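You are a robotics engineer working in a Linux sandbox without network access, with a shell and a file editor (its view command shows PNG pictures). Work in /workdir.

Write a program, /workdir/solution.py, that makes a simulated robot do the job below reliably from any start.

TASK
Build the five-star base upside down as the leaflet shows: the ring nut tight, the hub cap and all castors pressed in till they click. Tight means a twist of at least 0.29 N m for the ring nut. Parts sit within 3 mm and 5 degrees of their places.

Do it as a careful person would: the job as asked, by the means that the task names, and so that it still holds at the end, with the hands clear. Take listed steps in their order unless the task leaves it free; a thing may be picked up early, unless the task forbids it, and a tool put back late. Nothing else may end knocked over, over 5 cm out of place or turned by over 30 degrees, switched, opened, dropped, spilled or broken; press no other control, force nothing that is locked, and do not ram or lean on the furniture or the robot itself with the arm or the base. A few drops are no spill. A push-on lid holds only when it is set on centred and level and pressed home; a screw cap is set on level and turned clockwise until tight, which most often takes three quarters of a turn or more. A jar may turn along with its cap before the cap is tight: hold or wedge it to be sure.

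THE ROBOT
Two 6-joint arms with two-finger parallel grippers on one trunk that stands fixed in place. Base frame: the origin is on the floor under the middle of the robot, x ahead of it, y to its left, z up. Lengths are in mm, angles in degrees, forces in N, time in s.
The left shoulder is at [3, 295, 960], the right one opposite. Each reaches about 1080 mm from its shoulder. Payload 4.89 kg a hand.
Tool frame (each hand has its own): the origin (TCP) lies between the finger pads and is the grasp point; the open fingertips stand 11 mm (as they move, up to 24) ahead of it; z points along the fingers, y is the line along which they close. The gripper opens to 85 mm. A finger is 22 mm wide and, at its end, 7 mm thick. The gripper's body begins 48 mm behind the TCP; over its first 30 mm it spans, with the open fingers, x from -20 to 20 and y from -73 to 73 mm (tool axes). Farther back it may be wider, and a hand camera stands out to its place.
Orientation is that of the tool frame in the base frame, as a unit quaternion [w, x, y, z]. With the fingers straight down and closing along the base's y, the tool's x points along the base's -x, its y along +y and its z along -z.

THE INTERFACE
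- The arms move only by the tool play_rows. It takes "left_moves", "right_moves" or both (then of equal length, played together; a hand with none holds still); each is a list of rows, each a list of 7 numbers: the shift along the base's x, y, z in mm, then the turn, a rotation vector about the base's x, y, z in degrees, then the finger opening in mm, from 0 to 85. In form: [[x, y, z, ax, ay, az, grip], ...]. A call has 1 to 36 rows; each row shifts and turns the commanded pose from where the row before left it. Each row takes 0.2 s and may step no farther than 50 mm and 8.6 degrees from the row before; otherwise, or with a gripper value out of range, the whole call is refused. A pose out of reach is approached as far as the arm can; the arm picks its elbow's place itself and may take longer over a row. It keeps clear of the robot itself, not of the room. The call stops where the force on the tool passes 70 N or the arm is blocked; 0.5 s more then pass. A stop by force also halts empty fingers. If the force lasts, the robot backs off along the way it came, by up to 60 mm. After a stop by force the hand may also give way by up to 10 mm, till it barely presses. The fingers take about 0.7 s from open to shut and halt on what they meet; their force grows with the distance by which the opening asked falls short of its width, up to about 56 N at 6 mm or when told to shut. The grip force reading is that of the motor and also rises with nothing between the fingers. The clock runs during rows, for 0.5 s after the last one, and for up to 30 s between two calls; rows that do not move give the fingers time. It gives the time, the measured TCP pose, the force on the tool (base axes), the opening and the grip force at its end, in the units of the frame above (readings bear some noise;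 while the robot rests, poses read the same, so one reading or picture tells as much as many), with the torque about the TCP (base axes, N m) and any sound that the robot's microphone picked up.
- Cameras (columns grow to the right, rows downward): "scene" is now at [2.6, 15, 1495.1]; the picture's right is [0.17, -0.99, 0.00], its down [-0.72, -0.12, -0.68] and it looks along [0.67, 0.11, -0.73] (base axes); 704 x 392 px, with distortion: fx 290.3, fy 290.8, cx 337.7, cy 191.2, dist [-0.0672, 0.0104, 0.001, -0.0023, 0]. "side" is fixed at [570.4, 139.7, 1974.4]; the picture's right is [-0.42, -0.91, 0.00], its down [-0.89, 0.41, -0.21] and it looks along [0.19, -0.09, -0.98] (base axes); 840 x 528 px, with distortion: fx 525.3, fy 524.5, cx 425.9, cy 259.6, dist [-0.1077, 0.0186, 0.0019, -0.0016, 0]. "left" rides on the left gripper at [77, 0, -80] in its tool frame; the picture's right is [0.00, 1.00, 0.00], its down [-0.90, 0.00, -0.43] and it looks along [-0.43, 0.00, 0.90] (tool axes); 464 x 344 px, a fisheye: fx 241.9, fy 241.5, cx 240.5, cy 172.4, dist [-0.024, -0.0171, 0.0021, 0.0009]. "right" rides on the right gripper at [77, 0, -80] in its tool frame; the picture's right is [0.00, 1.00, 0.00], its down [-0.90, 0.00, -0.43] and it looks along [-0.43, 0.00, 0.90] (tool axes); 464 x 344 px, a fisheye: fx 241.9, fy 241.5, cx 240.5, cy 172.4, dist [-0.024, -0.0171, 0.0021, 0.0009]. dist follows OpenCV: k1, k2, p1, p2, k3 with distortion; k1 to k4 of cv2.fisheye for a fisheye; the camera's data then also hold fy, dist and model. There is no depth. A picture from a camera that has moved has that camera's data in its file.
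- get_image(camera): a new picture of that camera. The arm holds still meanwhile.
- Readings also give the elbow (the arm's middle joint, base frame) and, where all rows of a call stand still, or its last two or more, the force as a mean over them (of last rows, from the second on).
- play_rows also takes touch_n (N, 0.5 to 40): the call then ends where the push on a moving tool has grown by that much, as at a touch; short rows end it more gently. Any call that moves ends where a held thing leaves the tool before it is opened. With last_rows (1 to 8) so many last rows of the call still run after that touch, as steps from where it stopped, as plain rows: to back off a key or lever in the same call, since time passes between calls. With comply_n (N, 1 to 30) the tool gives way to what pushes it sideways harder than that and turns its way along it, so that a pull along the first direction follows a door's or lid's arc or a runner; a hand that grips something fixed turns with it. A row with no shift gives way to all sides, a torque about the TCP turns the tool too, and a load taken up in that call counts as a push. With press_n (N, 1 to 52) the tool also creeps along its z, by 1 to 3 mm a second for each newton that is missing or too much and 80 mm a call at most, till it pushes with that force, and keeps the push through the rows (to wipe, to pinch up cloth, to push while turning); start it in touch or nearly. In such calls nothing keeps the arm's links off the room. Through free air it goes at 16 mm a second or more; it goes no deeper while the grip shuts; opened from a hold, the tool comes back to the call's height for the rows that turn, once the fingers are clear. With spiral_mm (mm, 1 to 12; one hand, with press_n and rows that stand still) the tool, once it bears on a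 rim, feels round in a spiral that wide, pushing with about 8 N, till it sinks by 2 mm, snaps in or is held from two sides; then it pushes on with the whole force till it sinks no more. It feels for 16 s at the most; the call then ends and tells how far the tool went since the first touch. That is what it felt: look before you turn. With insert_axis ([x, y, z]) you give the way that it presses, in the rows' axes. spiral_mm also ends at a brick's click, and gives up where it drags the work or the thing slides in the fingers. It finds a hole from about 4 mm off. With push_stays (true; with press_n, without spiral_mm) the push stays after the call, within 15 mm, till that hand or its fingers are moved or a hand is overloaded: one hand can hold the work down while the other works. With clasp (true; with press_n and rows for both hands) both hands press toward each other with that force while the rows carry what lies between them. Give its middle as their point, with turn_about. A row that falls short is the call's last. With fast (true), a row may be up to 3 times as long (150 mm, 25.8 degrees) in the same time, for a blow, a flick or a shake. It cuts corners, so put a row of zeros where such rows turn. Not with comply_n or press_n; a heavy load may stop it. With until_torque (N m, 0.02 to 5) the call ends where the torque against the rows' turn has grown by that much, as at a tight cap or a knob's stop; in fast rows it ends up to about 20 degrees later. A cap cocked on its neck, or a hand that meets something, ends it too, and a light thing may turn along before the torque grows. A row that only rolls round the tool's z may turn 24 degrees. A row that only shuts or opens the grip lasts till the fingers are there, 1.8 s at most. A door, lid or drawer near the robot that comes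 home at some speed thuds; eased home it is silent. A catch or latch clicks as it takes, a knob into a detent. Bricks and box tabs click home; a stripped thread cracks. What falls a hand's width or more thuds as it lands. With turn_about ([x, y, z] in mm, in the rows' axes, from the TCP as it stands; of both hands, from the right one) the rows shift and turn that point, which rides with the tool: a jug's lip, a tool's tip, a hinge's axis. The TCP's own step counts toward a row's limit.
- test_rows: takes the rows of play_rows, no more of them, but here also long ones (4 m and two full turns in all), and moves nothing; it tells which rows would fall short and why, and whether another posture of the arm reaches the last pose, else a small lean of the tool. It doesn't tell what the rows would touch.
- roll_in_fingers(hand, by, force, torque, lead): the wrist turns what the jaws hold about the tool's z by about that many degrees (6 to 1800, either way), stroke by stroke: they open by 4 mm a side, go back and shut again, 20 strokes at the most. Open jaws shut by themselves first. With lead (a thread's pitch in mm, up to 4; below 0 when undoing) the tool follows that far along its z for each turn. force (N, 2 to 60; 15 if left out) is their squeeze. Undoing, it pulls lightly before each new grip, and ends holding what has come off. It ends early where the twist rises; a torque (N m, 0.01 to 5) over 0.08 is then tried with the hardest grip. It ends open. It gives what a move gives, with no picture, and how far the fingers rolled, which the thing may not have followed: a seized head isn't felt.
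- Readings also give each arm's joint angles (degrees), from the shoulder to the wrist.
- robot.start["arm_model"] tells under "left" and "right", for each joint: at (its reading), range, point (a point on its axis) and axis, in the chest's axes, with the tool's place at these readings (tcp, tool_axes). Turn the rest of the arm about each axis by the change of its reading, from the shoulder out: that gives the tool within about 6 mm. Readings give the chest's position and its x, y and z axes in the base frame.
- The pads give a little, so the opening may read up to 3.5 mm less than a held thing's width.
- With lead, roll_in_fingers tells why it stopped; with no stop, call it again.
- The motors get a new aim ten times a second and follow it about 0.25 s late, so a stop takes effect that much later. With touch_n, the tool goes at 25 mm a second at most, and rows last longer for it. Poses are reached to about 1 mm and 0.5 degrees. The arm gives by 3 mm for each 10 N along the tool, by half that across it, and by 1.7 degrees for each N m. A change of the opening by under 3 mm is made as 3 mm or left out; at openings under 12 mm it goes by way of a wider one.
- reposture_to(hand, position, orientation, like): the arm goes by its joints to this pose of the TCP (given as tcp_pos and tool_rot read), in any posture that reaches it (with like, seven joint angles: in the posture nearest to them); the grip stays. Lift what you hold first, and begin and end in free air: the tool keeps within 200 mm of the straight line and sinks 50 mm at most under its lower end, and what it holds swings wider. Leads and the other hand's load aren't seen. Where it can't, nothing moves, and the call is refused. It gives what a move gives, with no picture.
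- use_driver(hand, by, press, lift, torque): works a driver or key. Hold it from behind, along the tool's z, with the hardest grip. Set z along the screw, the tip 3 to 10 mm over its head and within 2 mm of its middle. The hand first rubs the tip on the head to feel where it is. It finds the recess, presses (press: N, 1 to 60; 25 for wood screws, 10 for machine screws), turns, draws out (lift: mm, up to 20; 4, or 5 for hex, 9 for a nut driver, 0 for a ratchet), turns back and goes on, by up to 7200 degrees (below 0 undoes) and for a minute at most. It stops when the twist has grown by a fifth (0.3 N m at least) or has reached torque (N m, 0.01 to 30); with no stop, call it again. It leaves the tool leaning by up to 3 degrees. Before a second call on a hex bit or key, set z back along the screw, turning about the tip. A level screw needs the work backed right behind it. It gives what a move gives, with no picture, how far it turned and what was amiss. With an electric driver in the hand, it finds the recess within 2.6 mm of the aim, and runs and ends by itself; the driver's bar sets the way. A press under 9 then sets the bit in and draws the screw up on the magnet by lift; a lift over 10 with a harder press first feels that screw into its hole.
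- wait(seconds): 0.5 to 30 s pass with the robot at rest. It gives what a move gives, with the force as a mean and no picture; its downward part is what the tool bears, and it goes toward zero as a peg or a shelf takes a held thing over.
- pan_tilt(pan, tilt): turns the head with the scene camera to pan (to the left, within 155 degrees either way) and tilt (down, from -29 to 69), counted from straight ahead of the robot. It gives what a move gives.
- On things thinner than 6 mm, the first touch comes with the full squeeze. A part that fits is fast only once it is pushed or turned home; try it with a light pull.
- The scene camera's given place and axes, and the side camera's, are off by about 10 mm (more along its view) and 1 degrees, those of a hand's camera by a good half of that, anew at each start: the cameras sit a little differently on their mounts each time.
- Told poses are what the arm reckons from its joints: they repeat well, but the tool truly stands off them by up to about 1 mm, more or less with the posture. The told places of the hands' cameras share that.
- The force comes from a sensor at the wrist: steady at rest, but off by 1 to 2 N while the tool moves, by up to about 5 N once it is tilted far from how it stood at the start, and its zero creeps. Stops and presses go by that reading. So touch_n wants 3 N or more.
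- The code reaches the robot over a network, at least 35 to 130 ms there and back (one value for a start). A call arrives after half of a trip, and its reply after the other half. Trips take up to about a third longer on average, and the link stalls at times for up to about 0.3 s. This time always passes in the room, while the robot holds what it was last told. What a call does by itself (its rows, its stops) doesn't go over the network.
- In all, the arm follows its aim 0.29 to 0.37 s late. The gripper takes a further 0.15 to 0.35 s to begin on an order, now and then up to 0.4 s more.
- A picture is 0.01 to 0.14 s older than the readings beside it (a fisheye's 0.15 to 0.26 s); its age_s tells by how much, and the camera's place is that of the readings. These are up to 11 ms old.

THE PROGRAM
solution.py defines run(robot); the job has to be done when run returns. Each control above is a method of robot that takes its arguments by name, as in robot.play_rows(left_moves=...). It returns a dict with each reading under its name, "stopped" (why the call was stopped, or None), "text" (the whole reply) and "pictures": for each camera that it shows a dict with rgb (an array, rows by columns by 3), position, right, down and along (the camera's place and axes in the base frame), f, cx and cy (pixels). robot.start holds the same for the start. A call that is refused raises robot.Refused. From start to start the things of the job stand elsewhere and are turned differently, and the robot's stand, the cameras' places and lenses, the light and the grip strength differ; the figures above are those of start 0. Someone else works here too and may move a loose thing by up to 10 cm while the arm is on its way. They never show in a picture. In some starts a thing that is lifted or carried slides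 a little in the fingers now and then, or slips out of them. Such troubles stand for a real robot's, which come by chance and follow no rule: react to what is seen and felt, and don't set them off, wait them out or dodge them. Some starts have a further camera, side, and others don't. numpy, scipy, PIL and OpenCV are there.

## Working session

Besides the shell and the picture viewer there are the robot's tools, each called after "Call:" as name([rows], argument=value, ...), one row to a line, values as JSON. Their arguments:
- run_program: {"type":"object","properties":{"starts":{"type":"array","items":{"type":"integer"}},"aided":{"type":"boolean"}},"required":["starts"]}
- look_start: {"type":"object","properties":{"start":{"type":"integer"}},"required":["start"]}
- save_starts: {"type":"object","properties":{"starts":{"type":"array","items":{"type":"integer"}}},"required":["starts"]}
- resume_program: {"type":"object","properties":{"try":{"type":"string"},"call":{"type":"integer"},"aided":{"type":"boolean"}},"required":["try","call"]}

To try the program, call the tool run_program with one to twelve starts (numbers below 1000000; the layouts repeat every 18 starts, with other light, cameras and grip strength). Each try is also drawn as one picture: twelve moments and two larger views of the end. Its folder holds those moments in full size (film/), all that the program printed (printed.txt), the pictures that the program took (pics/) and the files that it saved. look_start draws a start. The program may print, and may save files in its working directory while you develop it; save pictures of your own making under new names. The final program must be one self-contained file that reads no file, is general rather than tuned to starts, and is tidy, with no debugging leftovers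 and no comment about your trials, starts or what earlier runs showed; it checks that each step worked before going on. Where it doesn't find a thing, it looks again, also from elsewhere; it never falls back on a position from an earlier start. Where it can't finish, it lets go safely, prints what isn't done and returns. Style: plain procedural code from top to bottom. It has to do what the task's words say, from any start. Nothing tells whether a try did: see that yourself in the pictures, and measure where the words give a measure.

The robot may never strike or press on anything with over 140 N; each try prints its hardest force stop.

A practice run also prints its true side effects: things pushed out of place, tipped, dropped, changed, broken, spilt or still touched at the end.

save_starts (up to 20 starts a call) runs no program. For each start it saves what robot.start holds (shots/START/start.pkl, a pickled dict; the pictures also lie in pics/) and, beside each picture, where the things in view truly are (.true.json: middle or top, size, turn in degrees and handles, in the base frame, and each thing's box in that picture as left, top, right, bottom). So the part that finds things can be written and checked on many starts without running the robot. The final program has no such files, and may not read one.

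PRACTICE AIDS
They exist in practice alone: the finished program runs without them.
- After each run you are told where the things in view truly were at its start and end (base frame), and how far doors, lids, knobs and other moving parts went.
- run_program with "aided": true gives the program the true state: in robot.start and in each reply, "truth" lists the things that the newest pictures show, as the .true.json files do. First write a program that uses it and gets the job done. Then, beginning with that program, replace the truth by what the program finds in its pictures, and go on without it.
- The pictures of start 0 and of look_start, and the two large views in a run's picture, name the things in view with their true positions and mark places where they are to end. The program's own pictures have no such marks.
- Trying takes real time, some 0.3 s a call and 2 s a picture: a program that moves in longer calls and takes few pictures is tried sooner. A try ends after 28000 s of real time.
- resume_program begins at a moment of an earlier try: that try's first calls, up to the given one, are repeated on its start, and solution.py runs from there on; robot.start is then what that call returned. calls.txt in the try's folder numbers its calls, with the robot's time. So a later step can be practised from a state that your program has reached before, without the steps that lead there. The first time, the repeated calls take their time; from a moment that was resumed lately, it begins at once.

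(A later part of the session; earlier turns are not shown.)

Call:
run_program(starts=[75,77,82,61,62,63,65,66])

```text
start 75: the program ran to its end; ended at 1094 s after 514 calls; force stops 0; side effects: none; picture: runs/022_start75/film.png
truly, at the start (base frame, mm): star base hub middle [804.0, 267.0, 777.0], turned -82.0 degrees; star base leg middle [668.0, 801.0, 764.0], turned 0.0 degrees; castor bush middle [546.0, -110.0, 753.0], turned 28.0 degrees; star base leg middle [668.0, 739.0, 764.0], turned 0.0 degrees; castor bush middle [677.0, -175.0, 762.0], turned -45.0 degrees; star base leg middle [668.0, 677.0, 764.0], turned 0.0 degrees; castor bush middle [564.0, -166.0, 753.0], turned 178.0 degrees; star base leg middle [668.0, 615.0, 764.0], turned 0.0 degrees; castor bush middle [565.0, -294.0, 753.0], turned 162.0 degrees; star base leg middle [668.0, 553.0, 764.0], turned 0.0 degrees; castor bush middle [602.0, -386.0, 753.0], turned -91.0 degrees; clamp plate middle [879.0, 759.0, 758.0], turned -90.0 degrees; soft tread castor middle [689.0, 18.0, 762.0], turned 34.0 degrees; soft tread castor middle [595.0, -4.0, 763.0], turned -17.0 degrees; soft tread castor middle [654.0, -269.0, 771.0], turned 11.0 degrees; soft tread castor middle [815.0, 11.0, 762.0], turned 73.0 degrees
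truly, at the end (base frame, mm): star base hub middle [694.0, 269.0, 777.0], turned -91.0 degrees; star base leg middle [585.0, 192.0, 755.0], turned -145.0 degrees; castor bush middle [763.0, 51.0, 763.0], turned 42.0 degrees; star base leg middle [586.0, 348.0, 755.0], turned 144.0 degrees; castor bush middle [768.0, 485.0, 763.0], turned -7.0 degrees; star base leg middle [738.0, 396.0, 755.0], turned 71.0 degrees; castor bush middle [509.0, 137.0, 763.0], turned -166.0 degrees; star base leg middle [735.0, 141.0, 755.0], turned -72.0 degrees; castor bush middle [922.0, 265.0, 763.0], turned -159.0 degrees; star base leg middle [828.0, 267.0, 755.0], turned -1.0 degrees; castor bush middle [509.0, 403.0, 763.0], turned -103.0 degrees; clamp plate middle [695.0, 269.0, 779.0], turned -120.0 degrees; soft tread castor middle [765.0, 502.0, 797.0], turned 101.0 degrees; soft tread castor middle [927.0, 282.0, 797.0], turned 74.0 degrees; soft tread castor middle [495.0, 413.0, 797.0], turned 145.0 degrees; soft tread castor middle [771.0, 67.0, 797.0], turned 63.0 degrees
Mishap: the part wasn't between the fingers.
Mishap: the castor has turned in the fingers.
The base is built.
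t 1094.0

start 77: the program ran to its end; ended at 927 s after 423 calls; force stops 0; side effects: none; picture: runs/022_start77/film.png
truly, at the start (base frame, mm): star base hub middle [791.0, 230.0, 777.0], turned -80.0 degrees; star base leg middle [668.0, 801.0, 764.0], turned 0.0 degrees; castor bush middle [550.0, 25.0, 753.0], turned 72.0 degrees; star base leg middle [668.0, 739.0, 764.0], turned 0.0 degrees; castor bush middle [622.0, 25.0, 753.0], turned 135.0 degrees; star base leg middle [668.0, 677.0, 764.0], turned 0.0 degrees; castor bush middle [551.0, -154.0, 753.0], turned -97.0 degrees; star base leg middle [668.0, 615.0, 764.0], turned 0.0 degrees; castor bush middle [621.0, -195.0, 762.0], turned 49.0 degrees; star base leg middle [668.0, 553.0, 764.0], turned 0.0 degrees; castor bush middle [642.0, -252.0, 762.0], turned -153.0 degrees; clamp plate middle [879.0, 759.0, 758.0], turned -90.0 degrees; soft tread castor middle [671.0, -45.0, 771.0], turned 134.0 degrees; soft tread castor middle [702.0, -132.0, 771.0], turned -147.0 degrees; soft tread castor middle [769.0, -335.0, 772.0], turned -39.0 degrees; soft tread castor middle [860.0, -11.0, 762.0], turned 173.0 degrees
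truly, at the end (base frame, mm): star base hub middle [696.0, 267.0, 777.0], turned -84.0 degrees; star base leg middle [579.0, 332.0, 755.0], turned 151.0 degrees; castor bush middle [741.0, 491.0, 763.0], turned 123.0 degrees; star base leg middle [596.0, 177.0, 755.0], turned -138.0 degrees; castor bush middle [526.0, 114.0, 763.0], turned 152.0 degrees; star base leg middle [723.0, 398.0, 755.0], turned 79.0 degrees; castor bush middle [788.0, 58.0, 763.0], turned -88.0 degrees; star base leg middle [750.0, 144.0, 755.0], turned -66.0 degrees; castor bush middle [923.0, 291.0, 763.0], turned 161.0 degrees; star base leg middle [829.0, 281.0, 755.0], turned 6.0 degrees; castor bush middle [497.0, 379.0, 763.0], turned -104.0 degrees; clamp plate middle [696.0, 267.0, 779.0], turned -128.0 degrees; soft tread castor middle [740.0, 508.0, 797.0], turned 95.0 degrees; soft tread castor middle [482.0, 387.0, 797.0], turned 152.0 degrees; soft tread castor middle [795.0, 75.0, 797.0], turned 69.0 degrees; soft tread castor middle [925.0, 309.0, 797.0], turned 82.0 degrees
The base is built.
t 926.8

start 82: the program ran to its end; ended at 878 s after 397 calls; force stops 0; side effects: none; picture: runs/022_start82/film.png
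truly, at the start (base frame, mm): star base hub middle [779.0, 202.0, 777.0], turned -80.0 degrees; star base leg middle [668.0, 801.0, 764.0], turned 0.0 degrees; castor bush middle [662.0, 25.0, 753.0], turned -37.0 degrees; star base leg middle [668.0, 739.0, 764.0], turned 0.0 degrees; castor bush middle [692.0, -187.0, 762.0], turned 32.0 degrees; star base leg middle [668.0, 677.0, 764.0], turned 0.0 degrees; castor bush middle [550.0, -85.0, 753.0], turned -27.0 degrees; star base leg middle [668.0, 615.0, 764.0], turned 0.0 degrees; castor bush middle [832.0, -308.0, 762.0], turned 93.0 degrees; star base leg middle [668.0, 553.0, 764.0], turned 0.0 degrees; castor bush middle [737.0, -330.0, 762.0], turned 178.0 degrees; clamp plate middle [904.0, 805.0, 758.0], turned -127.0 degrees; soft tread castor middle [603.0, 5.0, 763.0], turned -29.0 degrees; soft tread castor middle [746.0, -49.0, 771.0], turned 159.0 degrees; soft tread castor middle [581.0, -357.0, 766.0], turned -96.0 degrees; soft tread castor middle [824.0, 9.0, 762.0], turned -132.0 degrees
truly, at the end (base frame, mm): star base hub middle [710.0, 264.0, 777.0], turned -72.0 degrees; star base leg middle [582.0, 304.0, 755.0], turned 163.0 degrees; castor bush middle [706.0, 493.0, 763.0], turned 1.0 degrees; star base leg middle [632.0, 155.0, 755.0], turned -125.0 degrees; castor bush middle [847.0, 82.0, 763.0], turned -6.0 degrees; star base leg middle [708.0, 399.0, 755.0], turned 91.0 degrees; castor bush middle [926.0, 339.0, 763.0], turned 8.0 degrees; star base leg middle [790.0, 157.0, 755.0], turned -53.0 degrees; castor bush middle [578.0, 78.0, 763.0], turned 139.0 degrees; star base leg middle [837.0, 308.0, 755.0], turned 19.0 degrees; castor bush middle [492.0, 332.0, 763.0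], turned -123.0 degrees; clamp plate middle [710.0, 265.0, 779.0], turned -153.0 degrees; soft tread castor middle [929.0, 356.0, 797.0], turned 80.0 degrees; soft tread castor middle [701.0, 510.0, 797.0], turned 107.0 degrees; soft tread castor middle [570.0, 94.0, 797.0], turned 115.0 degrees; soft tread castor middle [853.0, 98.0, 797.0], turned 67.0 degrees
The base is built.
t 878.2

start 61: the program ran to its end; ended at 901 s after 418 calls; force stops 0; side effects: none; picture: runs/022_start61/film.png
truly, at the start (base frame, mm): star base hub middle [855.0, 230.0, 777.0], turned -72.0 degrees; star base leg middle [739.0, 801.0, 764.0], turned 0.0 degrees; castor bush middle [663.0, -52.0, 762.0], turned -91.0 degrees; star base leg middle [739.0, 739.0, 764.0], turned 0.0 degrees; castor bush middle [771.0, -45.0, 762.0], turned -66.0 degrees; star base leg middle [739.0, 677.0, 764.0], turned 0.0 degrees; castor bush middle [622.0, 10.0, 753.0], turned 8.0 degrees; star base leg middle [949.0, 462.0, 759.0], turned 139.0 degrees; castor bush middle [858.0, -326.0, 762.0], turned 43.0 degrees; star base leg middle [739.0, 553.0, 764.0], turned 0.0 degrees; castor bush middle [870.0, -266.0, 762.0], turned 88.0 degrees; clamp plate middle [950.0, 759.0, 758.0], turned -90.0 degrees; soft tread castor middle [736.0, 20.0, 762.0], turned -179.0 degrees; soft tread castor middle [743.0, -158.0, 771.0], turned 168.0 degrees; soft tread castor middle [737.0, -249.0, 771.0], turned 124.0 degrees; soft tread castor middle [942.0, -39.0, 762.0], turned -29.0 degrees
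truly, at the end (base frame, mm): star base hub middle [764.0, 256.0, 777.0], turned -82.0 degrees; star base leg middle [669.0, 161.0, 755.0], turned -135.0 degrees; castor bush middle [602.0, 96.0, 763.0], turned -83.0 degrees; star base leg middle [786.0, 388.0, 755.0], turned 80.0 degrees; castor bush middle [989.0, 291.0, 763.0], turned -15.0 degrees; star base leg middle [824.0, 136.0, 755.0], turned -63.0 degrees; castor bush middle [802.0, 480.0, 763.0], turned 55.0 degrees; star base leg middle [644.0, 316.0, 755.0], turned 154.0 degrees; castor bush middle [867.0, 52.0, 763.0], turned 69.0 degrees; star base leg middle [897.0, 276.0, 755.0], turned 9.0 degrees; castor bush middle [560.0, 358.0, 763.0], turned 134.0 degrees; clamp plate middle [764.0, 256.0, 779.0], turned -112.0 degrees; soft tread castor middle [593.0, 111.0, 797.0], turned 120.0 degrees; soft tread castor middle [547.0, 369.0, 797.0], turned 139.0 degrees; soft tread castor middle [800.0, 498.0, 797.0], turned 96.0 degrees; soft tread castor middle [875.0, 36.0, 797.0], turned -64.0 degrees
The base is built.
t 900.6

start 62: the program ran to its end; ended at 1104 s after 503 calls; force stops 0; side effects: none; picture: runs/022_start62/film.png
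truly, at the start (base frame, mm): star base hub middle [779.0, 215.0, 777.0], turned -70.0 degrees; star base leg middle [668.0, 801.0, 764.0], turned 0.0 degrees; castor bush middle [594.0, -150.0, 762.0], turned 90.0 degrees; star base leg middle [668.0, 739.0, 764.0], turned 0.0 degrees; castor bush middle [550.0, -178.0, 753.0], turned 88.0 degrees; star base leg middle [668.0, 677.0, 764.0], turned 0.0 degrees; castor bush middle [559.0, 2.0, 753.0], turned -47.0 degrees; star base leg middle [668.0, 615.0, 764.0], turned 0.0 degrees; castor bush middle [739.0, -252.0, 762.0], turned 100.0 degrees; star base leg middle [668.0, 553.0, 764.0], turned 0.0 degrees; castor bush middle [858.0, -312.0, 750.0], turned -107.0 degrees; clamp plate middle [879.0, 759.0, 758.0], turned -90.0 degrees; soft tread castor middle [637.0, 7.0, 762.0], turned -180.0 degrees; soft tread castor middle [576.0, -92.0, 771.0], turned 40.0 degrees; soft tread castor middle [588.0, -317.0, 771.0], turned -88.0 degrees; soft tread castor middle [788.0, -16.0, 768.0], turned 91.0 degrees
truly, at the end (base frame, mm): star base hub middle [684.0, 276.0, 777.0], turned -87.0 degrees; star base leg middle [572.0, 348.0, 755.0], turned 148.0 degrees; castor bush middle [912.0, 290.0, 763.0], turned 163.0 degrees; star base leg middle [580.0, 191.0, 755.0], turned -140.0 degrees; castor bush middle [742.0, 498.0, 763.0], turned 148.0 degrees; star base leg middle [718.0, 406.0, 755.0], turned 75.0 degrees; castor bush middle [508.0, 131.0, 763.0], turned -27.0 degrees; star base leg middle [733.0, 151.0, 755.0], turned -69.0 degrees; castor bush middle [767.0, 64.0, 763.0], turned 88.0 degrees; star base leg middle [818.0, 284.0, 755.0], turned 4.0 degrees; castor bush middle [492.0, 399.0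, 763.0], turned -99.0 degrees; clamp plate middle [685.0, 277.0, 779.0], turned -117.0 degrees; soft tread castor middle [501.0, 147.0, 797.0], turned 115.0 degrees; soft tread castor middle [737.0, 515.0, 797.0], turned 106.0 degrees; soft tread castor middle [475.0, 404.0, 797.0], turned 163.0 degrees; soft tread castor middle [765.0, 81.0, 797.0], turned 97.0 degrees
Mishap: the bush has turned in the fingers.
The base is built.
t 1104.0

start 63: the program ran to its end; ended at 1039 s after 454 calls; force stops 0; side effects: none; picture: runs/022_start63/film.png
truly, at the start (base frame, mm): star base hub middle [918.0, 172.0, 777.0], turned -68.0 degrees; star base leg middle [774.0, 765.0, 764.0], turned 0.0 degrees; castor bush middle [777.0, -202.0, 762.0], turned -133.0 degrees; star base leg middle [774.0, 703.0, 764.0], turned 0.0 degrees; castor bush middle [659.0, -42.0, 753.0], turned 142.0 degrees; star base leg middle [774.0, 641.0, 764.0], turned 0.0 degrees; castor bush middle [652.0, -148.0, 753.0], turned -125.0 degrees; star base leg middle [774.0, 579.0, 764.0], turned 0.0 degrees; castor bush middle [671.0, -324.0, 753.0], turned -28.0 degrees; star base leg middle [774.0, 517.0, 764.0], turned 0.0 degrees; castor bush middle [705.0, -394.0, 750.0], turned -177.0 degrees; clamp plate middle [985.0, 723.0, 758.0], turned -90.0 degrees; soft tread castor middle [781.0, -50.0, 762.0], turned -149.0 degrees; soft tread castor middle [835.0, -154.0, 771.0], turned 109.0 degrees; soft tread castor middle [862.0, -338.0, 771.0], turned -80.0 degrees; soft tread castor middle [966.0, -49.0, 762.0], turned -120.0 degrees
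truly, at the end (base frame, mm): star base hub middle [799.0, 208.0, 777.0], turned -78.0 degrees; star base leg middle [676.0, 261.0, 755.0], turned 157.0 degrees; castor bush middle [915.0, 11.0, 763.0], turned -103.0 degrees; star base leg middle [710.0, 108.0, 755.0], turned -131.0 degrees; castor bush middle [819.0, 435.0, 763.0], turned -180.0 degrees; star base leg middle [811.0, 341.0, 755.0], turned 85.0 degrees; castor bush middle [648.0, 37.0, 763.0], turned -125.0 degrees; star base leg middle [867.0, 92.0, 755.0], turned -59.0 degrees; castor bush middle [589.0, 299.0, 763.0], turned 22.0 degrees; star base leg middle [930.0, 238.0, 755.0], turned 13.0 degrees; castor bush middle [1021.0, 259.0, 763.0], turned -27.0 degrees; clamp plate middle [799.0, 208.0, 779.0], turned -107.0 degrees; soft tread castor middle [1027.0, 276.0, 797.0], turned 73.0 degrees; soft tread castor middle [579.0, 313.0, 797.0], turned 127.0 degrees; soft tread castor middle [816.0, 453.0, 797.0], turned 101.0 degrees; soft tread castor middle [923.0, 27.0, 797.0], turned 61.0 degrees
The base is built.
t 1039.1

start 65: the program ran to its end; ended at 1075 s after 484 calls; force stops 0; side effects: none; picture: runs/022_start65/film.png
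truly, at the start (base frame, mm): star base hub middle [918.0, 152.0, 777.0], turned -75.0 degrees; star base leg middle [809.0, 730.0, 764.0], turned 0.0 degrees; castor bush middle [730.0, -139.0, 762.0], turned 65.0 degrees; star base leg middle [809.0, 668.0, 764.0], turned 0.0 degrees; castor bush middle [898.0, -91.0, 753.0], turned -105.0 degrees; star base leg middle [809.0, 606.0, 764.0], turned 0.0 degrees; castor bush middle [707.0, -197.0, 753.0], turned 67.0 degrees; star base leg middle [809.0, 544.0, 764.0], turned 0.0 degrees; castor bush middle [808.0, -317.0, 762.0], turned -104.0 degrees; star base leg middle [809.0, 482.0, 764.0], turned 0.0 degrees; castor bush middle [735.0, -432.0, 750.0], turned -165.0 degrees; clamp plate middle [1020.0, 688.0, 758.0], turned -90.0 degrees; soft tread castor middle [800.0, -49.0, 762.0], turned 22.0 degrees; soft tread castor middle [831.0, -121.0, 771.0], turned -117.0 degrees; soft tread castor middle [823.0, -418.0, 768.0], turned 57.0 degrees; soft tread castor middle [971.0, -73.0, 762.0], turned 125.0 degrees
truly, at the end (base frame, mm): star base hub middle [821.0, 185.0, 777.0], turned -85.0 degrees; star base leg middle [706.0, 253.0, 755.0], turned 149.0 degrees; castor bush middle [624.0, 301.0, 763.0], turned 114.0 degrees; star base leg middle [955.0, 197.0, 755.0], turned 5.0 degrees; castor bush middle [910.0, -25.0, 763.0], turned -90.0 degrees; star base leg middle [721.0, 96.0, 755.0], turned -138.0 degrees; castor bush middle [651.0, 32.0, 763.0], turned 88.0 degrees; star base leg middle [851.0, 316.0, 755.0], turned 77.0 degrees; castor bush middle [1048.0, 206.0, 763.0], turned -78.0 degrees; star base leg middle [873.0, 61.0, 755.0], turned -67.0 degrees; castor bush middle [872.0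, 407.0, 763.0], turned 172.0 degrees; clamp plate middle [821.0, 185.0, 779.0], turned 144.0 degrees; soft tread castor middle [871.0, 425.0, 797.0], turned 93.0 degrees; soft tread castor middle [1051.0, 224.0, 797.0], turned 81.0 degrees; soft tread castor middle [624.0, 319.0, 797.0], turned 91.0 degrees; soft tread castor middle [907.0, -8.0, 797.0], turned 98.0 degrees
Mishap: the part wasn't between the fingers.
The base is built.
t 1074.9

start 66: the program ran to its end; ended at 1634 s after 698 calls; force stops 0; side effects: none; picture: runs/022_start66/film.png
truly, at the start (base frame, mm): star base hub middle [901.0, 237.0, 777.0], turned -67.0 degrees; star base leg middle [774.0, 836.0, 764.0], turned 0.0 degrees; castor bush middle [676.0, 62.0, 753.0], turned -50.0 degrees; star base leg middle [774.0, 774.0, 764.0], turned 0.0 degrees; castor bush middle [741.0, -26.0, 762.0], turned -69.0 degrees; star base leg middle [774.0, 712.0, 764.0], turned 0.0 degrees; castor bush middle [694.0, -73.0, 762.0], turned 25.0 degrees; star base leg middle [774.0, 650.0, 764.0], turned 0.0 degrees; castor bush middle [645.0, -298.0, 750.0], turned -64.0 degrees; star base leg middle [774.0, 588.0, 764.0], turned 0.0 degrees; castor bush middle [827.0, -264.0, 762.0], turned -115.0 degrees; clamp plate middle [985.0, 794.0, 758.0], turned -90.0 degrees; soft tread castor middle [790.0, 16.0, 768.0], turned 103.0 degrees; soft tread castor middle [755.0, -107.0, 771.0], turned -21.0 degrees; soft tread castor middle [881.0, -241.0, 771.0], turned 149.0 degrees; soft tread castor middle [920.0, 29.0, 764.0], turned -37.0 degrees
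truly, at the end (base frame, mm): star base hub middle [800.0, 292.0, 777.0], turned -86.0 degrees; star base leg middle [686.0, 363.0, 755.0], turned 148.0 degrees; castor bush middle [1028.0, 310.0, 763.0], turned 162.0 degrees; star base leg middle [698.0, 205.0, 755.0], turned -140.0 degrees; castor bush middle [627.0, 144.0, 763.0], turned -63.0 degrees; star base leg middle [832.0, 422.0, 755.0], turned 76.0 degrees; castor bush middle [855.0, 512.0, 763.0], turned 76.0 degrees; star base leg middle [851.0, 168.0, 755.0], turned -67.0 degrees; castor bush middle [606.0, 412.0, 763.0], turned 24.0 degrees; star base leg middle [934.0, 303.0, 755.0], turned 4.0 degrees; castor bush middle [888.0, 81.0, 763.0], turned 4.0 degrees; clamp plate middle [800.0, 292.0, 779.0], turned 110.0 degrees; soft tread castor middle [663.0, 287.0, 769.0], turned -30.0 degrees; soft tread castor middle [591.0, 421.0, 797.0], turned 149.0 degrees; soft tread castor middle [1031.0, 328.0, 797.0], turned 80.0 degrees; soft tread castor middle [618.0, 160.0, 797.0], turned 116.0 degrees
Mishap: the castor slipped out of the fingers.
Mishap: the castor didn't go into its place.
Not done: fitting 1 castor(s) and the steps after it.
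t 1634.2
```

```bash
cd /workdir && grep -v "    \. " runs/022_start66/log.txt | grep -v "view" | awk '$1>640' | cut -c1-200 | head -150
```

```text
 649.2 choice left 3.1 True 2 bush [730.  466.2 753.6] z[0. 0. 1.] yaw -45.0
 656.1 inspect 0.88 bush [729.8 465.9 753.6] z[-0. -0.  1.] yaw 0.1 moved [-0.2 -0.3 -0. ] [ 0.  -0.  45.1]
 656.1 choice left 3.1 True 2 bush [729.8 465.9 753.6] z[-0. -0.  1.] yaw 0.1
 666.5 hold 0.87 moved [-0.3 -0.3 -0. ] [ 0.  0. -0.]
 666.5 base 0.81 11 moved [ 1.1 -1.   0. ] [ 0.  -0.   0.1]
 666.5 carrier 0.81 moved [ 0.  -0.1 -0. ] [ 0. -0.  0.]
 676.8 left 5.2 [-1.5 -0. ]
 681.2 base 0.78 11 moved [-0.3 -0.4  0. ] [ 0. -0.  0.]
 681.2 confirm 0.94 moved [0.1 0.2 0. ] [-0. -0.  0.]
 681.2 choice left 4.3 True 14 castor [911.2  16.  768. ] z[-0.99 -0.14  0.06] yaw 99.1
 691.5 inspect 0.64 castor [912.1  14.6 767.3] z[-0.63 -0.74  0.24] yaw 142.2 moved [ 0.9 -1.4 -0.6] [ 0.7 12.3 40.6]
 691.5 choice right 3.9 True 14 castor [912.1  14.6 767.3] z[-0.63 -0.74  0.24] yaw 142.2
 715.0 hold 0.57 moved [0.5 0.5 0.4] [0.5 0.5 0.6]
 715.0 base 0.76 11 moved [-0.3  2.1  0. ] [ 0.  -0.  -0.6]
 715.0 carrier 0.83 moved [-0.2  0.1 -0. ] [0. 0. 0.]
 723.3 left 3.6 [ 0.1 -0.3]
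 731.7 base 0.78 11 moved [-0.9 -0.1 -0. ] [-0.   0.   0.1]
 731.7 confirm 0.79 moved [-0.1  0.2  0.4] [-0.2  0.1  0.6]
 731.7 choice right 4.3 True 14 castor [ 750.1 -121.7  769.8] z[-0.35 -0.94  0.  ] yaw 159.7
 740.7 inspect 0.67 castor [ 750.9 -122.1  768.8] z[-0.37 -0.93  0.02] yaw 158.1 moved [ 0.8 -0.4 -1. ] [-0.4  1.8 -1.6]
 740.7 choice right 4.3 True 14 castor [ 750.9 -122.1  768.8] z[-0.37 -0.93  0.02] yaw 158.1
 757.7 hold 0.62 moved [ 0.2  0.2 -0.9] [0.5 0.6 0. ]
 757.7 base 0.77 11 moved [-0.8  0.2  0. ] [ 0.  -0.  -0.1]
 757.7 carrier 0.87 moved [-0.2 -0.2 -0. ] [ 0. -0. -0.]
 764.3 left 3.3 [ 0.6 -0.1]
 771.9 base 0.81 11 moved [-0.6 -1.2 -0. ] [-0.   0.  -0.3]
 771.9 confirm 0.82 moved [0.1 0.1 0.4] [-0.2  0.   0.5]
 771.9 choice right 10.3 False 38 castor [ 886.7 -225.1  770. ] z[0.47 0.88 0.01] yaw -28.0
 785.9 inspect 0.67 castor [ 886.9 -225.   769.6] z[ 0.51  0.86 -0.  ] yaw -30.9 moved [ 0.2  0.1 -0.4] [-1.3 -1.  -2.9]
 785.9 choice right 10.3 False 38 castor [ 886.9 -225.   769.6] z[ 0.51  0.86 -0.  ] yaw -30.9
 805.4 choice left 4.1 True 14 castor [707.6  87.1 761.5] z[1. 0. 0.] yaw -89.9
 817.8 inspect 0.66 castor [707.1  87.2 760.6] z[ 1.    0.01 -0.01] yaw -89.4 moved [-0.5  0.1 -0.9] [-0.1  0.5  0.5]
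 817.8 choice left 4.8 True 14 castor [707.1  87.2 760.6] z[ 1.    0.01 -0.01] yaw -89.4
 832.5 hold 0.66 moved [0.5 0.2 0.3] [ 0.1 -0.2  0.6]
 832.5 base 0.92 11 moved [ 2.2 -0.8 -0. ] [-0.   0.   0.7]
 832.5 carrier 0.93 moved [-0.   0.1 -0. ] [-0. -0. -0.]
 839.7 left 4.0 [-0.1  0.1]
 847.9 base 0.73 11 moved [0.5 0.7 0. ] [ 0.  -0.  -0.1]
 847.9 confirm 0.82 moved [0.2 0.  0.3] [-0.   0.3  0.3]
 847.9 choice left 11.4 False 40 castor [805.1  21.4 766.7] z[ 0.98  0.18 -0.03] yaw -79.0
 857.0 inspect 0.73 castor [805.8  20.2 766.6] z[ 0.98  0.2  -0.05] yaw -77.4 moved [ 0.7 -1.2 -0.1] [-0.6  1.2  1.3]
 857.0 choice left 11.4 False 40 castor [805.8  20.2 766.6] z[ 0.98  0.2  -0.05] yaw -77.4
 870.9 MISHAP the castor slipped out of the fingers | fitting 2 castor(s)
 904.1 base 0.7 11 moved [-1.9  0.9 -0. ] [ 0.  -0.   0.1]
 904.1    check 0.62 castor [889.3 -69.9 771. ] z[ 0.95 -0.31 -0.01] yaw -108.3
 904.1    search 0 0.68 castor [776.5  40.9 763.6] z[ 0.65 -0.65 -0.41] yaw 135.0
 904.1 stock {'hub': 1, 'plate': 1, 'leg': 5, 'castor': 5, 'nut': 1, 'bush': 5, 'cap': 1}
 904.1 choice right 12.0 False 108 castor [889.3 -69.9 771. ] z[ 0.95 -0.31 -0.01] yaw -108.3
 917.9 inspect 0.71 castor [889.  -69.6 769.7] z[ 0.95 -0.32  0.  ] yaw -108.5 moved [-0.3  0.3 -1.3] [-1.3 -0.2 -0.2]
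 917.9 choice right 12.0 False 109 castor [889.  -69.6 769.7] z[ 0.95 -0.32  0.  ] yaw -108.5
 936.0 choice left 4.1 True 14 castor [670.2  63.  761.5] z[ 1.  0. -0.] yaw -89.7
 947.2 inspect 0.68 castor [671.1  62.2 760.7] z[ 1.   -0.07 -0.01] yaw -93.8 moved [ 0.9 -0.8 -0.8] [-0.   0.3 -4.1]
 947.2 choice left 4.1 True 14 castor [671.1  62.2 760.7] z[ 1.   -0.07 -0.01] yaw -93.8
 961.1 hold 0.62 moved [ 0.7 -1.1  0.4] [0.1 0.  0.3]
 961.1 base 0.79 11 moved [ 0.8 -1.3  0. ] [-0.  -0.  -0.1]
 961.1 carrier 0.93 moved [ 0.1 -0.3  0. ] [-0. -0. -0.]
 967.4 left 5.4 [ 0.1 -0. ]
 975.2 base 0.65 11 moved [-0.6  0.3  0. ] [-0.  -0.   0.3]
 975.2 confirm 0.86 moved [0.4 0.  0.6] [-0.3  0.4 -0.2]
 975.2 choice right 21.1 False 141 castor [776.5  40.9 763.6] z[ 0.65 -0.65 -0.41] yaw 135.0
 987.5 inspect 0.58 castor [774.9  42.  765.5] z[ 0.66 -0.67 -0.33] yaw 133.5 moved [-1.6  1.1  2. ] [-3.3 -3.7 -0.6]
 987.5 choice right 21.0 False 141 castor [774.9  42.  765.5] z[ 0.66 -0.67 -0.33] yaw 133.5
1007.9 choice left 8.5 True 6 castor [680.   74.  768.9] z[-0.87 -0.5  -0.05] yaw 29.8
1020.0 inspect 0.59 castor [673.2  69.8 766.1] z[-0.81 -0.47 -0.35] yaw 30.7 moved [-6.7 -4.2 -2.8] [  8.8 -15.    0.6]
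1020.0 choice left 20.6 False 141 castor [673.2  69.8 766.1] z[-0.81 -0.47 -0.35] yaw 30.7
1040.7 choice left 8.4 True 6 castor [669.8 282.2 768.9] z[-1.   -0.   -0.05] yaw 0.2
1048.8 inspect 0.45 castor [660.5 280.3 765.4] z[-0.61 -0.04 -0.79] yaw -5.1 moved [-9.3 -1.9 -3.5] [ -4.9 -49.8   0.1]
1060.0    search 0 0.49 castor [660.4 282.5 764.8] z[-1.   -0.    0.02] yaw 173.0
1060.0    search 0 0.05 castor [627.7 395.5 797.3] z[0. 0. 1.] yaw 58.5
1060.0    search 0 0.05 castor [639.7 394.2 769. ] z[-0.38 -0.92 -0.05] yaw 134.0
1060.0    search 0 0.06 castor [586.9 127.2 795.8] z[-0. -0.  1.] yaw -63.6
1060.0 choice left 8.0 True 6 castor [660.4 282.5 764.8] z[-1.   -0.    0.02] yaw 173.0
1079.2 inspect 0.44 castor [659.9 279.9 765.8] z[-0.63 -0.05 -0.77] yaw -8.1 moved [-0.5 -2.6  1. ] [ -7.3 -51.6  -0.1]
1079.2 choice left 21.8 False 139 castor [659.9 279.9 765.8] z[-0.63 -0.05 -0.77] yaw -8.1
1103.3 choice left 8.5 True 6 castor [729.  466.5 768.9] z[-0.86  0.5  -0.05] yaw -30.1
1110.8 inspect 0.19 castor [707.3 471.2 770.7] z[ 0.36 -0.19 -0.91] yaw -22.2 moved [-21.8   4.7   1.9] [-51.  -98.5   6.7]
1121.8    search 0 0.71 castor [697.4 477.2 764.8] z[-0.83  0.45 -0.33] yaw -24.3
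1121.8 choice left 20.7 False 141 castor [697.4 477.2 764.8] z[-0.83  0.45 -0.33] yaw -24.3
1130.6 inspect 0.63 castor [696.8 476.6 766. ] z[-0.56  0.31 -0.76] yaw -28.1 moved [-0.6 -0.6  1.2] [-15.2 -26.3  -0.8]
1130.6 choice left 21.6 False 137 castor [696.8 476.6 766. ] z[-0.56  0.31 -0.76] yaw -28.1
1150.6 choice left 8.5 True 6 castor [679.9  74.3 768.9] z[-0.86 -0.5  -0.05] yaw 30.0
1158.5 inspect 0.55 castor [669.9  64.6 766.7] z[-0.89 -0.45  0.04] yaw -157.8 moved [-10.   -9.7  -2.2] [-2.4  4.9 -3.2]
1158.5 choice left 8.0 True 6 castor [669.9  64.6 766.7] z[-0.89 -0.45  0.04] yaw -157.8
1174.5 hold 0.6 moved [ 0.2 -0.7  1.4] [ 0.7 -0.2  0.4]
1174.5 base 0.76 11 moved [ 0.5 -0.5  0. ] [ 0.  -0.  -0.1]
1174.5 carrier 0 moved [0. 0. 0.] [0. 0. 0.]
1198.3 left 10.3 [0.9 3. ]
1201.7 hold 0.6 moved [ 0.  -0.3  0.3] [ 0.3 -0.2  0.1]
1201.7 base 0.74 11 moved [ 0.  -0.7  0. ] [ 0. -0. -0.]
1201.7 carrier 0 moved [-0.1  0.3 -0. ] [0. 0. 0.]
1225.4 left 10.1 [-0.1  2.2]
1228.7 hold 0.6 moved [-0.5 -0.3 -0.2] [ 0.1 -0.5  0.2]
1228.7 base 0.74 11 moved [0.  0.3 0. ] [ 0.   0.  -0.1]
1228.7 carrier 0 moved [0. 0. 0.] [0. 0. 0.]
1252.2 left 9.6 [0.4 4.1]
1255.6 hold 0.64 moved [0.  0.3 0.1] [-0.2 10.6  0.5]
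1255.6 base 0.74 11 moved [-0.1 -0.4  0. ] [ 0.  0. -0.]
1255.6 carrier 0 moved [0. 0. 0.] [0. 0. 0.]
1262.4 left 4.7 [-0.2  1.4]
1271.0 MISHAP the castor didn't go into its place | fitting 1 castor(s)
1272.8 base 0.75 11 moved [ 0.1 -0.2  0. ] [0. 0. 0.]
1314.2 base 0.7 11 moved [-0.1  2.  -0. ] [ 0.   0.  -0.1]
1314.2    check 0.53 castor [672.4 282.  766.2] z[-0.96 -0.   -0.3 ] yaw -0.7
1314.2 stock {'hub': 1, 'plate': 1, 'leg': 5, 'castor': 5, 'nut': 1, 'bush': 5, 'cap': 1}
1314.2 choice right 26.2 False 144 castor [672.4 282.  766.2] z[-0.96 -0.   -0.3 ] yaw -0.7
1326.1 inspect 0.63 castor [672.6 281.6 765.7] z[-0.94  0.01 -0.34] yaw 1.0 moved [ 0.3 -0.4 -0.5] [ 0.8 -3.  -0.6]
1326.1 choice right 25.2 False 143 castor [672.6 281.6 765.7] z[-0.94  0.01 -0.34] yaw 1.0
1349.2 choice left 12.3 True 12 castor [679.3  74.  768.9] z[-0.   -1.   -0.05] yaw 89.8
1361.3 inspect 0.73 castor [677.4  62.6 765.6] z[-0.01 -0.93 -0.36] yaw 88.6 moved [ -1.9 -11.3  -3.3] [18.  -0.4 -0.4]
1361.3 choice left 24.5 False 140 castor [677.4  62.6 765.6] z[-0.01 -0.93 -0.36] yaw 88.6
1381.0 choice left 12.2 True 12 castor [731.1 465.9 768.9] z[ 0.87  0.5  -0.05] yaw -150.1
1388.5 inspect 0.64 castor [739.5 469.8 765.3] z[ 0.81  0.47 -0.36] yaw -151.4 moved [ 8.5  3.8 -3.5] [-8.5 15.8 -0.1]
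1388.5 choice left 24.5 False 142 castor [739.5 469.8 765.3] z[ 0.81  0.47 -0.36] yaw -151.4
1407.1 choice left 12.2 True 12 castor [670.7 283.3 768.9] z[ 0.87 -0.5  -0.05] yaw 150.1
1414.3 inspect 0.66 castor [677.8 278.3 765.7] z[ 0.81 -0.47 -0.35] yaw 149.8 moved [ 7.2 -5.  -3.2] [ 8.7 14.9  0. ]
1414.3 choice left 24.4 False 140 castor [677.8 278.3 765.7] z[ 0.81 -0.47 -0.35] yaw 149.8
1431.0 choice left 12.2 True 12 castor [670.1 283.  768.9] z[ 0.87 -0.5  -0.05] yaw 150.1
1438.4 inspect 0.67 castor [676.6 278.9 765.7] z[ 0.8  -0.45 -0.39] yaw 149.6 moved [ 6.5 -4.2 -3.2] [10.1 17.   0.4]
1438.4 choice left 24.4 False 140 castor [676.6 278.9 765.7] z[ 0.8  -0.45 -0.39] yaw 149.6
1455.6 choice left 12.2 True 12 castor [669.9 283.1 768.9] z[ 0.87 -0.5  -0.05] yaw 150.0
1463.1 inspect 0.67 castor [677.5 278.3 765.9] z[ 0.81 -0.46 -0.37] yaw 148.9 moved [ 7.6 -4.7 -2.9] [ 9.8 16.   0.4]
1463.1 choice left 24.4 False 140 castor [677.5 278.3 765.9] z[ 0.81 -0.46 -0.37] yaw 148.9
1480.4 choice left 12.2 True 12 castor [669.6 282.6 768.9] z[ 0.86 -0.5  -0.05] yaw 150.0
1487.6 inspect 0.66 castor [678.8 276.8 766. ] z[ 0.82 -0.45 -0.36] yaw 149.6 moved [ 9.1 -5.8 -2.9] [ 9.3 15.3  1.4]
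1487.6 choice left 24.4 False 140 castor [678.8 276.8 766. ] z[ 0.82 -0.45 -0.36] yaw 149.6
1504.5 choice left 12.2 True 12 castor [670.6 283.2 768.9] z[ 0.86 -0.5  -0.05] yaw 149.7
1511.7 inspect 0.64 castor [681.4 275.4 765.9] z[ 0.79 -0.48 -0.37] yaw 147.1 moved [10.8 -7.9 -3. ] [10.2 15.9 -1. ]
1511.7 choice left 24.4 False 140 castor [681.4 275.4 765.9] z[ 0.79 -0.48 -0.37] yaw 147.1
1529.5 choice left 12.2 True 12 castor [670.6 283.2 768.9] z[ 0.86 -0.5  -0.05] yaw 149.9
1536.5 inspect 0.66 castor [676.9 277.8 766.2] z[ 0.8  -0.47 -0.37] yaw 147.6 moved [ 6.3 -5.3 -2.7] [10.2 15.9 -0.2]
1536.5 choice left 24.4 False 140 castor [676.9 277.8 766.2] z[ 0.8  -0.47 -0.37] yaw 147.6
1553.9 choice left 12.2 True 12 castor [670.  283.  768.9] z[ 0.87 -0.5  -0.05] yaw 150.1
1561.5 inspect 0.65 castor [681.  280.7 765.7] z[ 0.81 -0.45 -0.38] yaw 149.6 moved [11.  -2.3 -3.2] [10.  16.5  1. ]
1561.5 choice left 24.4 False 140 castor [681.  280.7 765.7] z[ 0.81 -0.45 -0.38] yaw 149.6
1578.8 choice left 12.2 True 12 castor [670.9 283.  768.9] z[ 0.86 -0.5  -0.05] yaw 149.8
1586.3 inspect 0.64 castor [684.5 274.3 765.5] z[ 0.8  -0.49 -0.35] yaw 146.3 moved [13.6 -8.7 -3.4] [ 9.5 14.5 -1.7]
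1586.3 choice left 24.4 False 140 castor [684.5 274.3 765.5] z[ 0.8  -0.49 -0.35] yaw 146.3
1603.6 choice left 12.2 True 12 castor [670.7 282.6 768.9] z[ 0.87 -0.5  -0.05] yaw 150.0
1611.5 inspect 0.68 castor [676.7 277.6 765.9] z[ 0.81 -0.47 -0.34] yaw 149.1 moved [ 6. -5. -3.] [ 8.7 14.6 -0.3]
1611.5 choice left 24.4 False 140 castor [676.7 277.6 765.9] z[ 0.81 -0.47 -0.34] yaw 149.1
1634.2 end True hub [800.6 292.1 776.7] z[ 0. -0.  1.] yaw 4.3
1634.2 end True plate [801.  291.9 778.7] z[ 0. -0.  1.] yaw 34.3
1634.2 end True leg [686.3 363.1 755.1] z[ 0. -0.  1.] yaw 148.6
1634.2 end True leg [933.3 302.7 754.9] z[-0. -0.  1.] yaw 4.2
1634.2 end True leg [832.7 422.7 755.3] z[-0. -0.  1.] yaw 76.0
1634.2 end True leg [698.2 205.5 754.7] z[-0. -0.  1.] yaw -139.5
1634.2 end True leg [851.8 168.8 754.6] z[-0. -0.  1.] yaw -67.6
1634.2 end True castor [895.8  99.4 810.5] z[-0. -0.  1.] yaw -112.7
1634.2 end True castor [589.2 422.8 811.4] z[ 0. -0.  1.] yaw -31.2
1634.2 end True castor [1031.4  329.5  811.2] z[-0. -0.  1.] yaw -100.6
```

View /workdir/runs/022_start66/film.png

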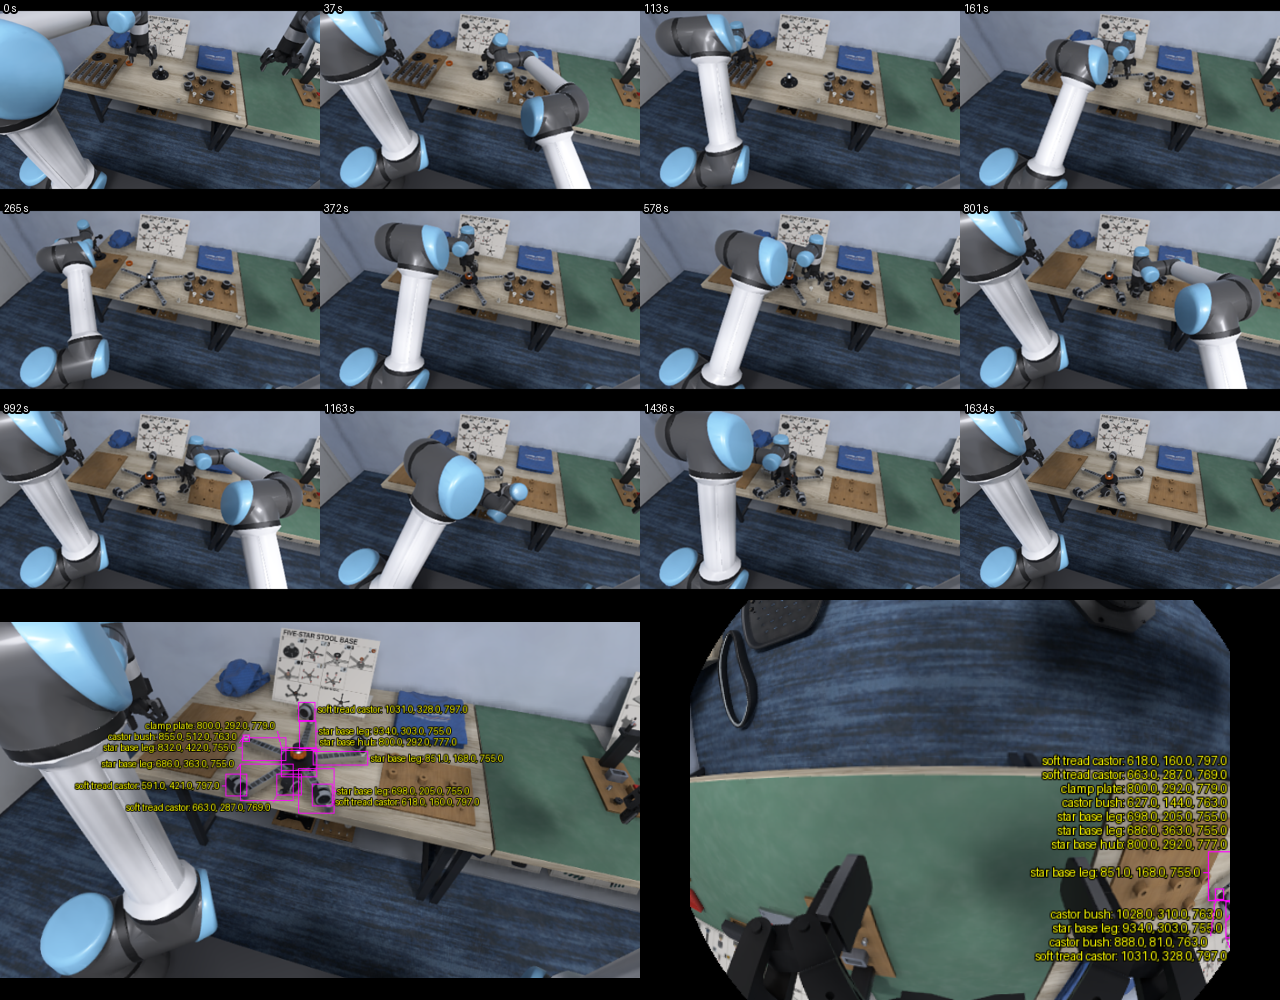

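```bash
cd /workdir && cat src/c_finding.py | sed -n 1,175p
```

```text
# ----------------------------------------------------------------------------------- finding

TOP = 740                                       # the height of the table
SCENE = Record(parts=[], boards=[], backdrop=[], area=None, surveyed=False, tight=False)
COUNTS = {"hub": 1, "plate": 1, "leg": 5, "castor": 5, "nut": 1, "bush": 5, "cap": 1}
ROUND = ("plate", "nut", "cap", "bush")
# How each part may rest: its turn from upright, and the yaws in which it is looked for.
UPRIGHT = (0 * X, [0])
RESTS = {"hub": [(0 * X, range(0, 72, 6))], "plate": [UPRIGHT], "nut": [UPRIGHT],
         "leg": [(0 * X, range(0, 360, 5)), (90 * X, []), (-90 * X, []), (180 * X, [])],
         "castor": [(lean, range(0, 360, step)) for lean, step in
                    ((90 * X, 45), (-90 * X, 45), (93 * Y, 30), (-46.5 * Y, 30), (0 * X, 20))],
         "bush": [UPRIGHT, (78.6 * X, range(0, 360, 20)), (180 * X, [0])],
         "cap": [UPRIGHT, (50.7 * X, range(0, 360, 30)), (180 * X, [0])]}
FLAT = (3, 3, 0.05, 0.05, 0.05, 3)              # the slack of a thing that can only slide
# Bare metal is dark or white as the light falls, so there the outline has to count.
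STRESS = {"leg": (1, 0.3, 0, 1), "bush": (0.8, 0.6, 1, 1)}


def ground(spots, margin=0):
    """The height of the table or, farther than the margin from its edges, of a board."""
    inside = [abs(apply(inverse(board.pose), spots)) + margin < board.shape.corners.max(0)
              for board in SCENE.boards]
    return TOP + 9 * np.any([within[..., 0] & within[..., 1] for within in inside], axis=0)


def resting(kind, rotation, spot):
    """A part, so turned, with its middle over the spot and its lowest point on what is there."""
    item = thing(kind, frame(rotation=rotation))
    shift = spot - middle(item)
    shift[2] = ground(spot) - corners(item)[:, 2].min()
    return thing(kind, shifted(item.pose, shift))


def at_rest(item):
    """The part in the nearest pose in which it can rest on level ground."""
    rotation, up = item.pose[:3, :3], item.pose[2, :3]
    spin = turn(Z, (heading(up) - 90) * (item.kind in ROUND))
    rest = max((spin @ turn(lean, -1) @ Z for lean, _ in RESTS[item.kind]), key=up.dot)
    return resting(item.kind, swing(rotation @ rest, Z) @ rotation, middle(item))


def lattice(centre, half, pitch):
    """A level grid of points that reaches half (along x, along y) to each side of the centre."""
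    rows, columns = (pitch * np.arange(-n, n + 1) for n in np.broadcast_to(half, 2) // pitch)
    return centre + rows[:, None, None] * X + columns[:, None] * Y


def area_round(spot, half):
    """The least and most x and y of a patch of the table."""
    return np.clip(spot[:2] + [[-half], [half]], *SCENE.area)


def visible(view, points, hiding=()):
    """1 for points that lie in the picture with neither the hand nor a hiding block in line."""
    free = np.ones(view.rgb.shape[:2], np.float32)
    for block in [*blocks([view.gripper]), *hiding]:
        hull = cv2.convexHull(np.round(project(view, block) * 4).astype(np.int32))
        cv2.fillConvexPoly(free, hull, 0, shift=2)
    pixels = project(view, points)
    return sample(cv2.erode(free, np.ones((5, 5))), pixels) * in_picture(view, pixels)


def clarity(view, item):
    """How well a view shows a thing: 1 for all of it from 300 mm straight above."""
    sight = camera(view)[:3, 3] - middle(item)
    shown = visible(view, apply(item.pose, item.shape.samples[None, ::5, 0])).mean()
    return 300 * shown ** 2 * sight[2] / length(sight) ** 2


def best_views(views, item, count):
    return sorted(views, key=lambda view: clarity(view, item), reverse=True)[:count]


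def mosaic(views, points, layer, hiding=()):
    """A map's values on a grid of points, each from the view most nearly above it, and which
    points were seen at all."""
    values, best = None, np.zeros(points.shape[:2])
    for view in views:
        steep = unit(camera(view)[:3, 3] - points)[..., 2] * visible(view, points, hiding)
        seen = sample(getattr(maps(view), layer), project(view, points))
        values = 0 * seen if values is None else values
        better = steep > np.maximum(best, 0.45)
        values[better], best[better] = seen[better], steep[better]
    return values, np.float32(best > 0)


def extent(kind):
    """Half the size of the patch in which a part and its surround are compared with a view."""
    return 1.05 * SHAPES[kind].radius + 14


def agreement(item, eye, centre, pitch, paints, seen):
    """For each shift of a part over a map: its paints' overlap with the map's, and their sum."""
    rays = unit(lattice(centre, extent(item.kind), pitch) - eye)
    paint = cast([item], eye, rays.reshape(-1, 3))[1].reshape(rays.shape[:2])
    stress = np.float32(STRESS.get(item.kind, (1, 0.8, 0.3, 1)))
    expected, paints = np.float32(LOOKS[paint, 3:]) * stress, paints * stress
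    rim = np.ones((2 * int(6 / pitch) + 1,) * 2)
    window = cv2.dilate(np.float32(paint != TABLE), rim) * (paint != MIRROR)
    weights = cv2.merge([window, np.sum(expected ** 2, -1)])
    total = cv2.matchTemplate(cv2.merge([np.sum(paints ** 2, -1), 0.8 * seen + 0.2]), weights,
                              cv2.TM_CCORR)
    return np.array([2 * cv2.matchTemplate(paints, expected, cv2.TM_CCORR), total])


def guesses(kind, views, others, area, rise=0):
    """Poses within the area, best first, that suit the paints as seen from above: at rest on the
    ground, or so far above it."""
    pitch, found = np.clip(SHAPES[kind].radius // 10, 3, 5), []
    for lean, yaws in filter(itemgetter(1), RESTS[kind]):
        height = np.ptp((SHAPES[kind].corners @ turn(lean, -1))[:, 2])
        level = np.r_[area.mean(0), TOP + rise + (20 if kind == "hub" else height + 3)]
        points = lattice(level, np.ptp(area, axis=0) / 2 + extent(kind), pitch)
        layer = mosaic(views, points, "paints", blocks(others, TOP + rise + 3))
        for rotation in (turn(Z, yaw) @ turn(lean, 1) for yaw in yaws):
            item = resting(kind, rotation, level)
            score = np.divide(*agreement(item, level + 2000 * Z, level, pitch, *layer))
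            for peak in np.argwhere((score == cv2.dilate(score, np.ones((7, 7)))) & (score > 0.25)):
                spot = np.r_[level[:2] + pitch * (peak - np.array(score.shape) // 2), TOP]
                found.append(Record(score=score[tuple(peak)], rotation=rotation, spot=spot))
    return sorted(found, key=lambda guess: -guess.score)


def perched(item):
    """Poses in which a part lies on other things, with one side or all of it."""
    level, poses = at_rest(item), []
    along = turn(Z, heading(level.pose[:3, 0]))
    for rise, axis in product((6, 15, 30), (0 * X, X, Y, -X, -Y)):
        tilt = turn(along @ axis, np.degrees(np.arctan2(rise, item.shape.radius)))
        poses.append(shifted(turned(level.pose, tilt, middle(level)), rise * Z))
    return poses


def castor_poses(pose):
    """Batches of poses in which a castor's wheels look much the same and its stem doesn't."""
    axle, centre = pose[:3, 1], pose[:3, 3]
    level = turned(pose, swing(axle, unit(axle * (Z if abs(axle[2]) > 0.5 else X + Y))), centre)
    for start in [pose] + [turned(level, turn(axis, 14), centre) for axis in (X, Y, -X, -Y)]:
        yield [[start @ frame(rotation=turn(Z, side) @ turn(Y, spin)) for spin in range(0, 360, 15)]
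               for side in (0, 180)]


def support(item, views, others, share):
    """How much speaks for a pose with that share of matching edges: more edges count more."""
    return (3 * share - 1) * sum(outline(view, item, others).weight.sum() for view in views)


def right_way_round(leg, views, others):
    """The leg on that face and with that end ahead for which the views show most of its edges."""
    rivals = [thing("leg", leg.pose @ turned(np.eye(4), turn(Z, end) @ turn(X, roll),
                                             leg.shape.middle))
              for end, roll in product((0, 180), (0, 90, 180, 270))]
    return max(rivals, key=lambda rival: support(
        rival, views, others, fit([rival], views, others, (4, 4, 3, 3, 3, 3), reaches=(5, 3, 2))))


def recognise(rivals, views, others, reach):
    """Of rival poses of one part, each within reach of the truth, fits the best; gives it with
    its merit, which is 1 where all its edges and paints are seen as they should be."""
    kind, spot = rivals[0].kind, middle(rivals[0])
    views, pitch = best_views(views, rivals[0], 3), np.clip(SHAPES[kind].radius / 30, 1, 3)
    wide = lattice(spot, extent(kind) + reach, pitch)
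    hiding = [block for block in blocks(others, corners(rivals[0])[:, 2].min() + 3)
              if length((block.mean(0) - spot)[:2]) > 8]
    layers = [(camera(view)[:3, 3], mosaic([view], wide, "paints", hiding)) for view in views[:2]]

    def slide(pose):
        if kind == "castor" and abs(pose[2, 1]) < 0.5 and pose[2, 3] > ground(spot) + 42:
            pose = frame(pose[:3, 3], turn(Z, heading(pose[:3, 1]) - 90))   # upright in a post
        item = thing(kind, pose)
        centre = np.r_[middle(item)[:2], spot[2]]
        score = np.divide(*sum(agreement(item, eye, centre, pitch, *seen) for eye, seen in layers))
        peak = np.unravel_index(np.argmax(score), score.shape)
        shift = spot - centre + np.r_[pitch * (peak - np.array(score.shape) // 2), 0]
```

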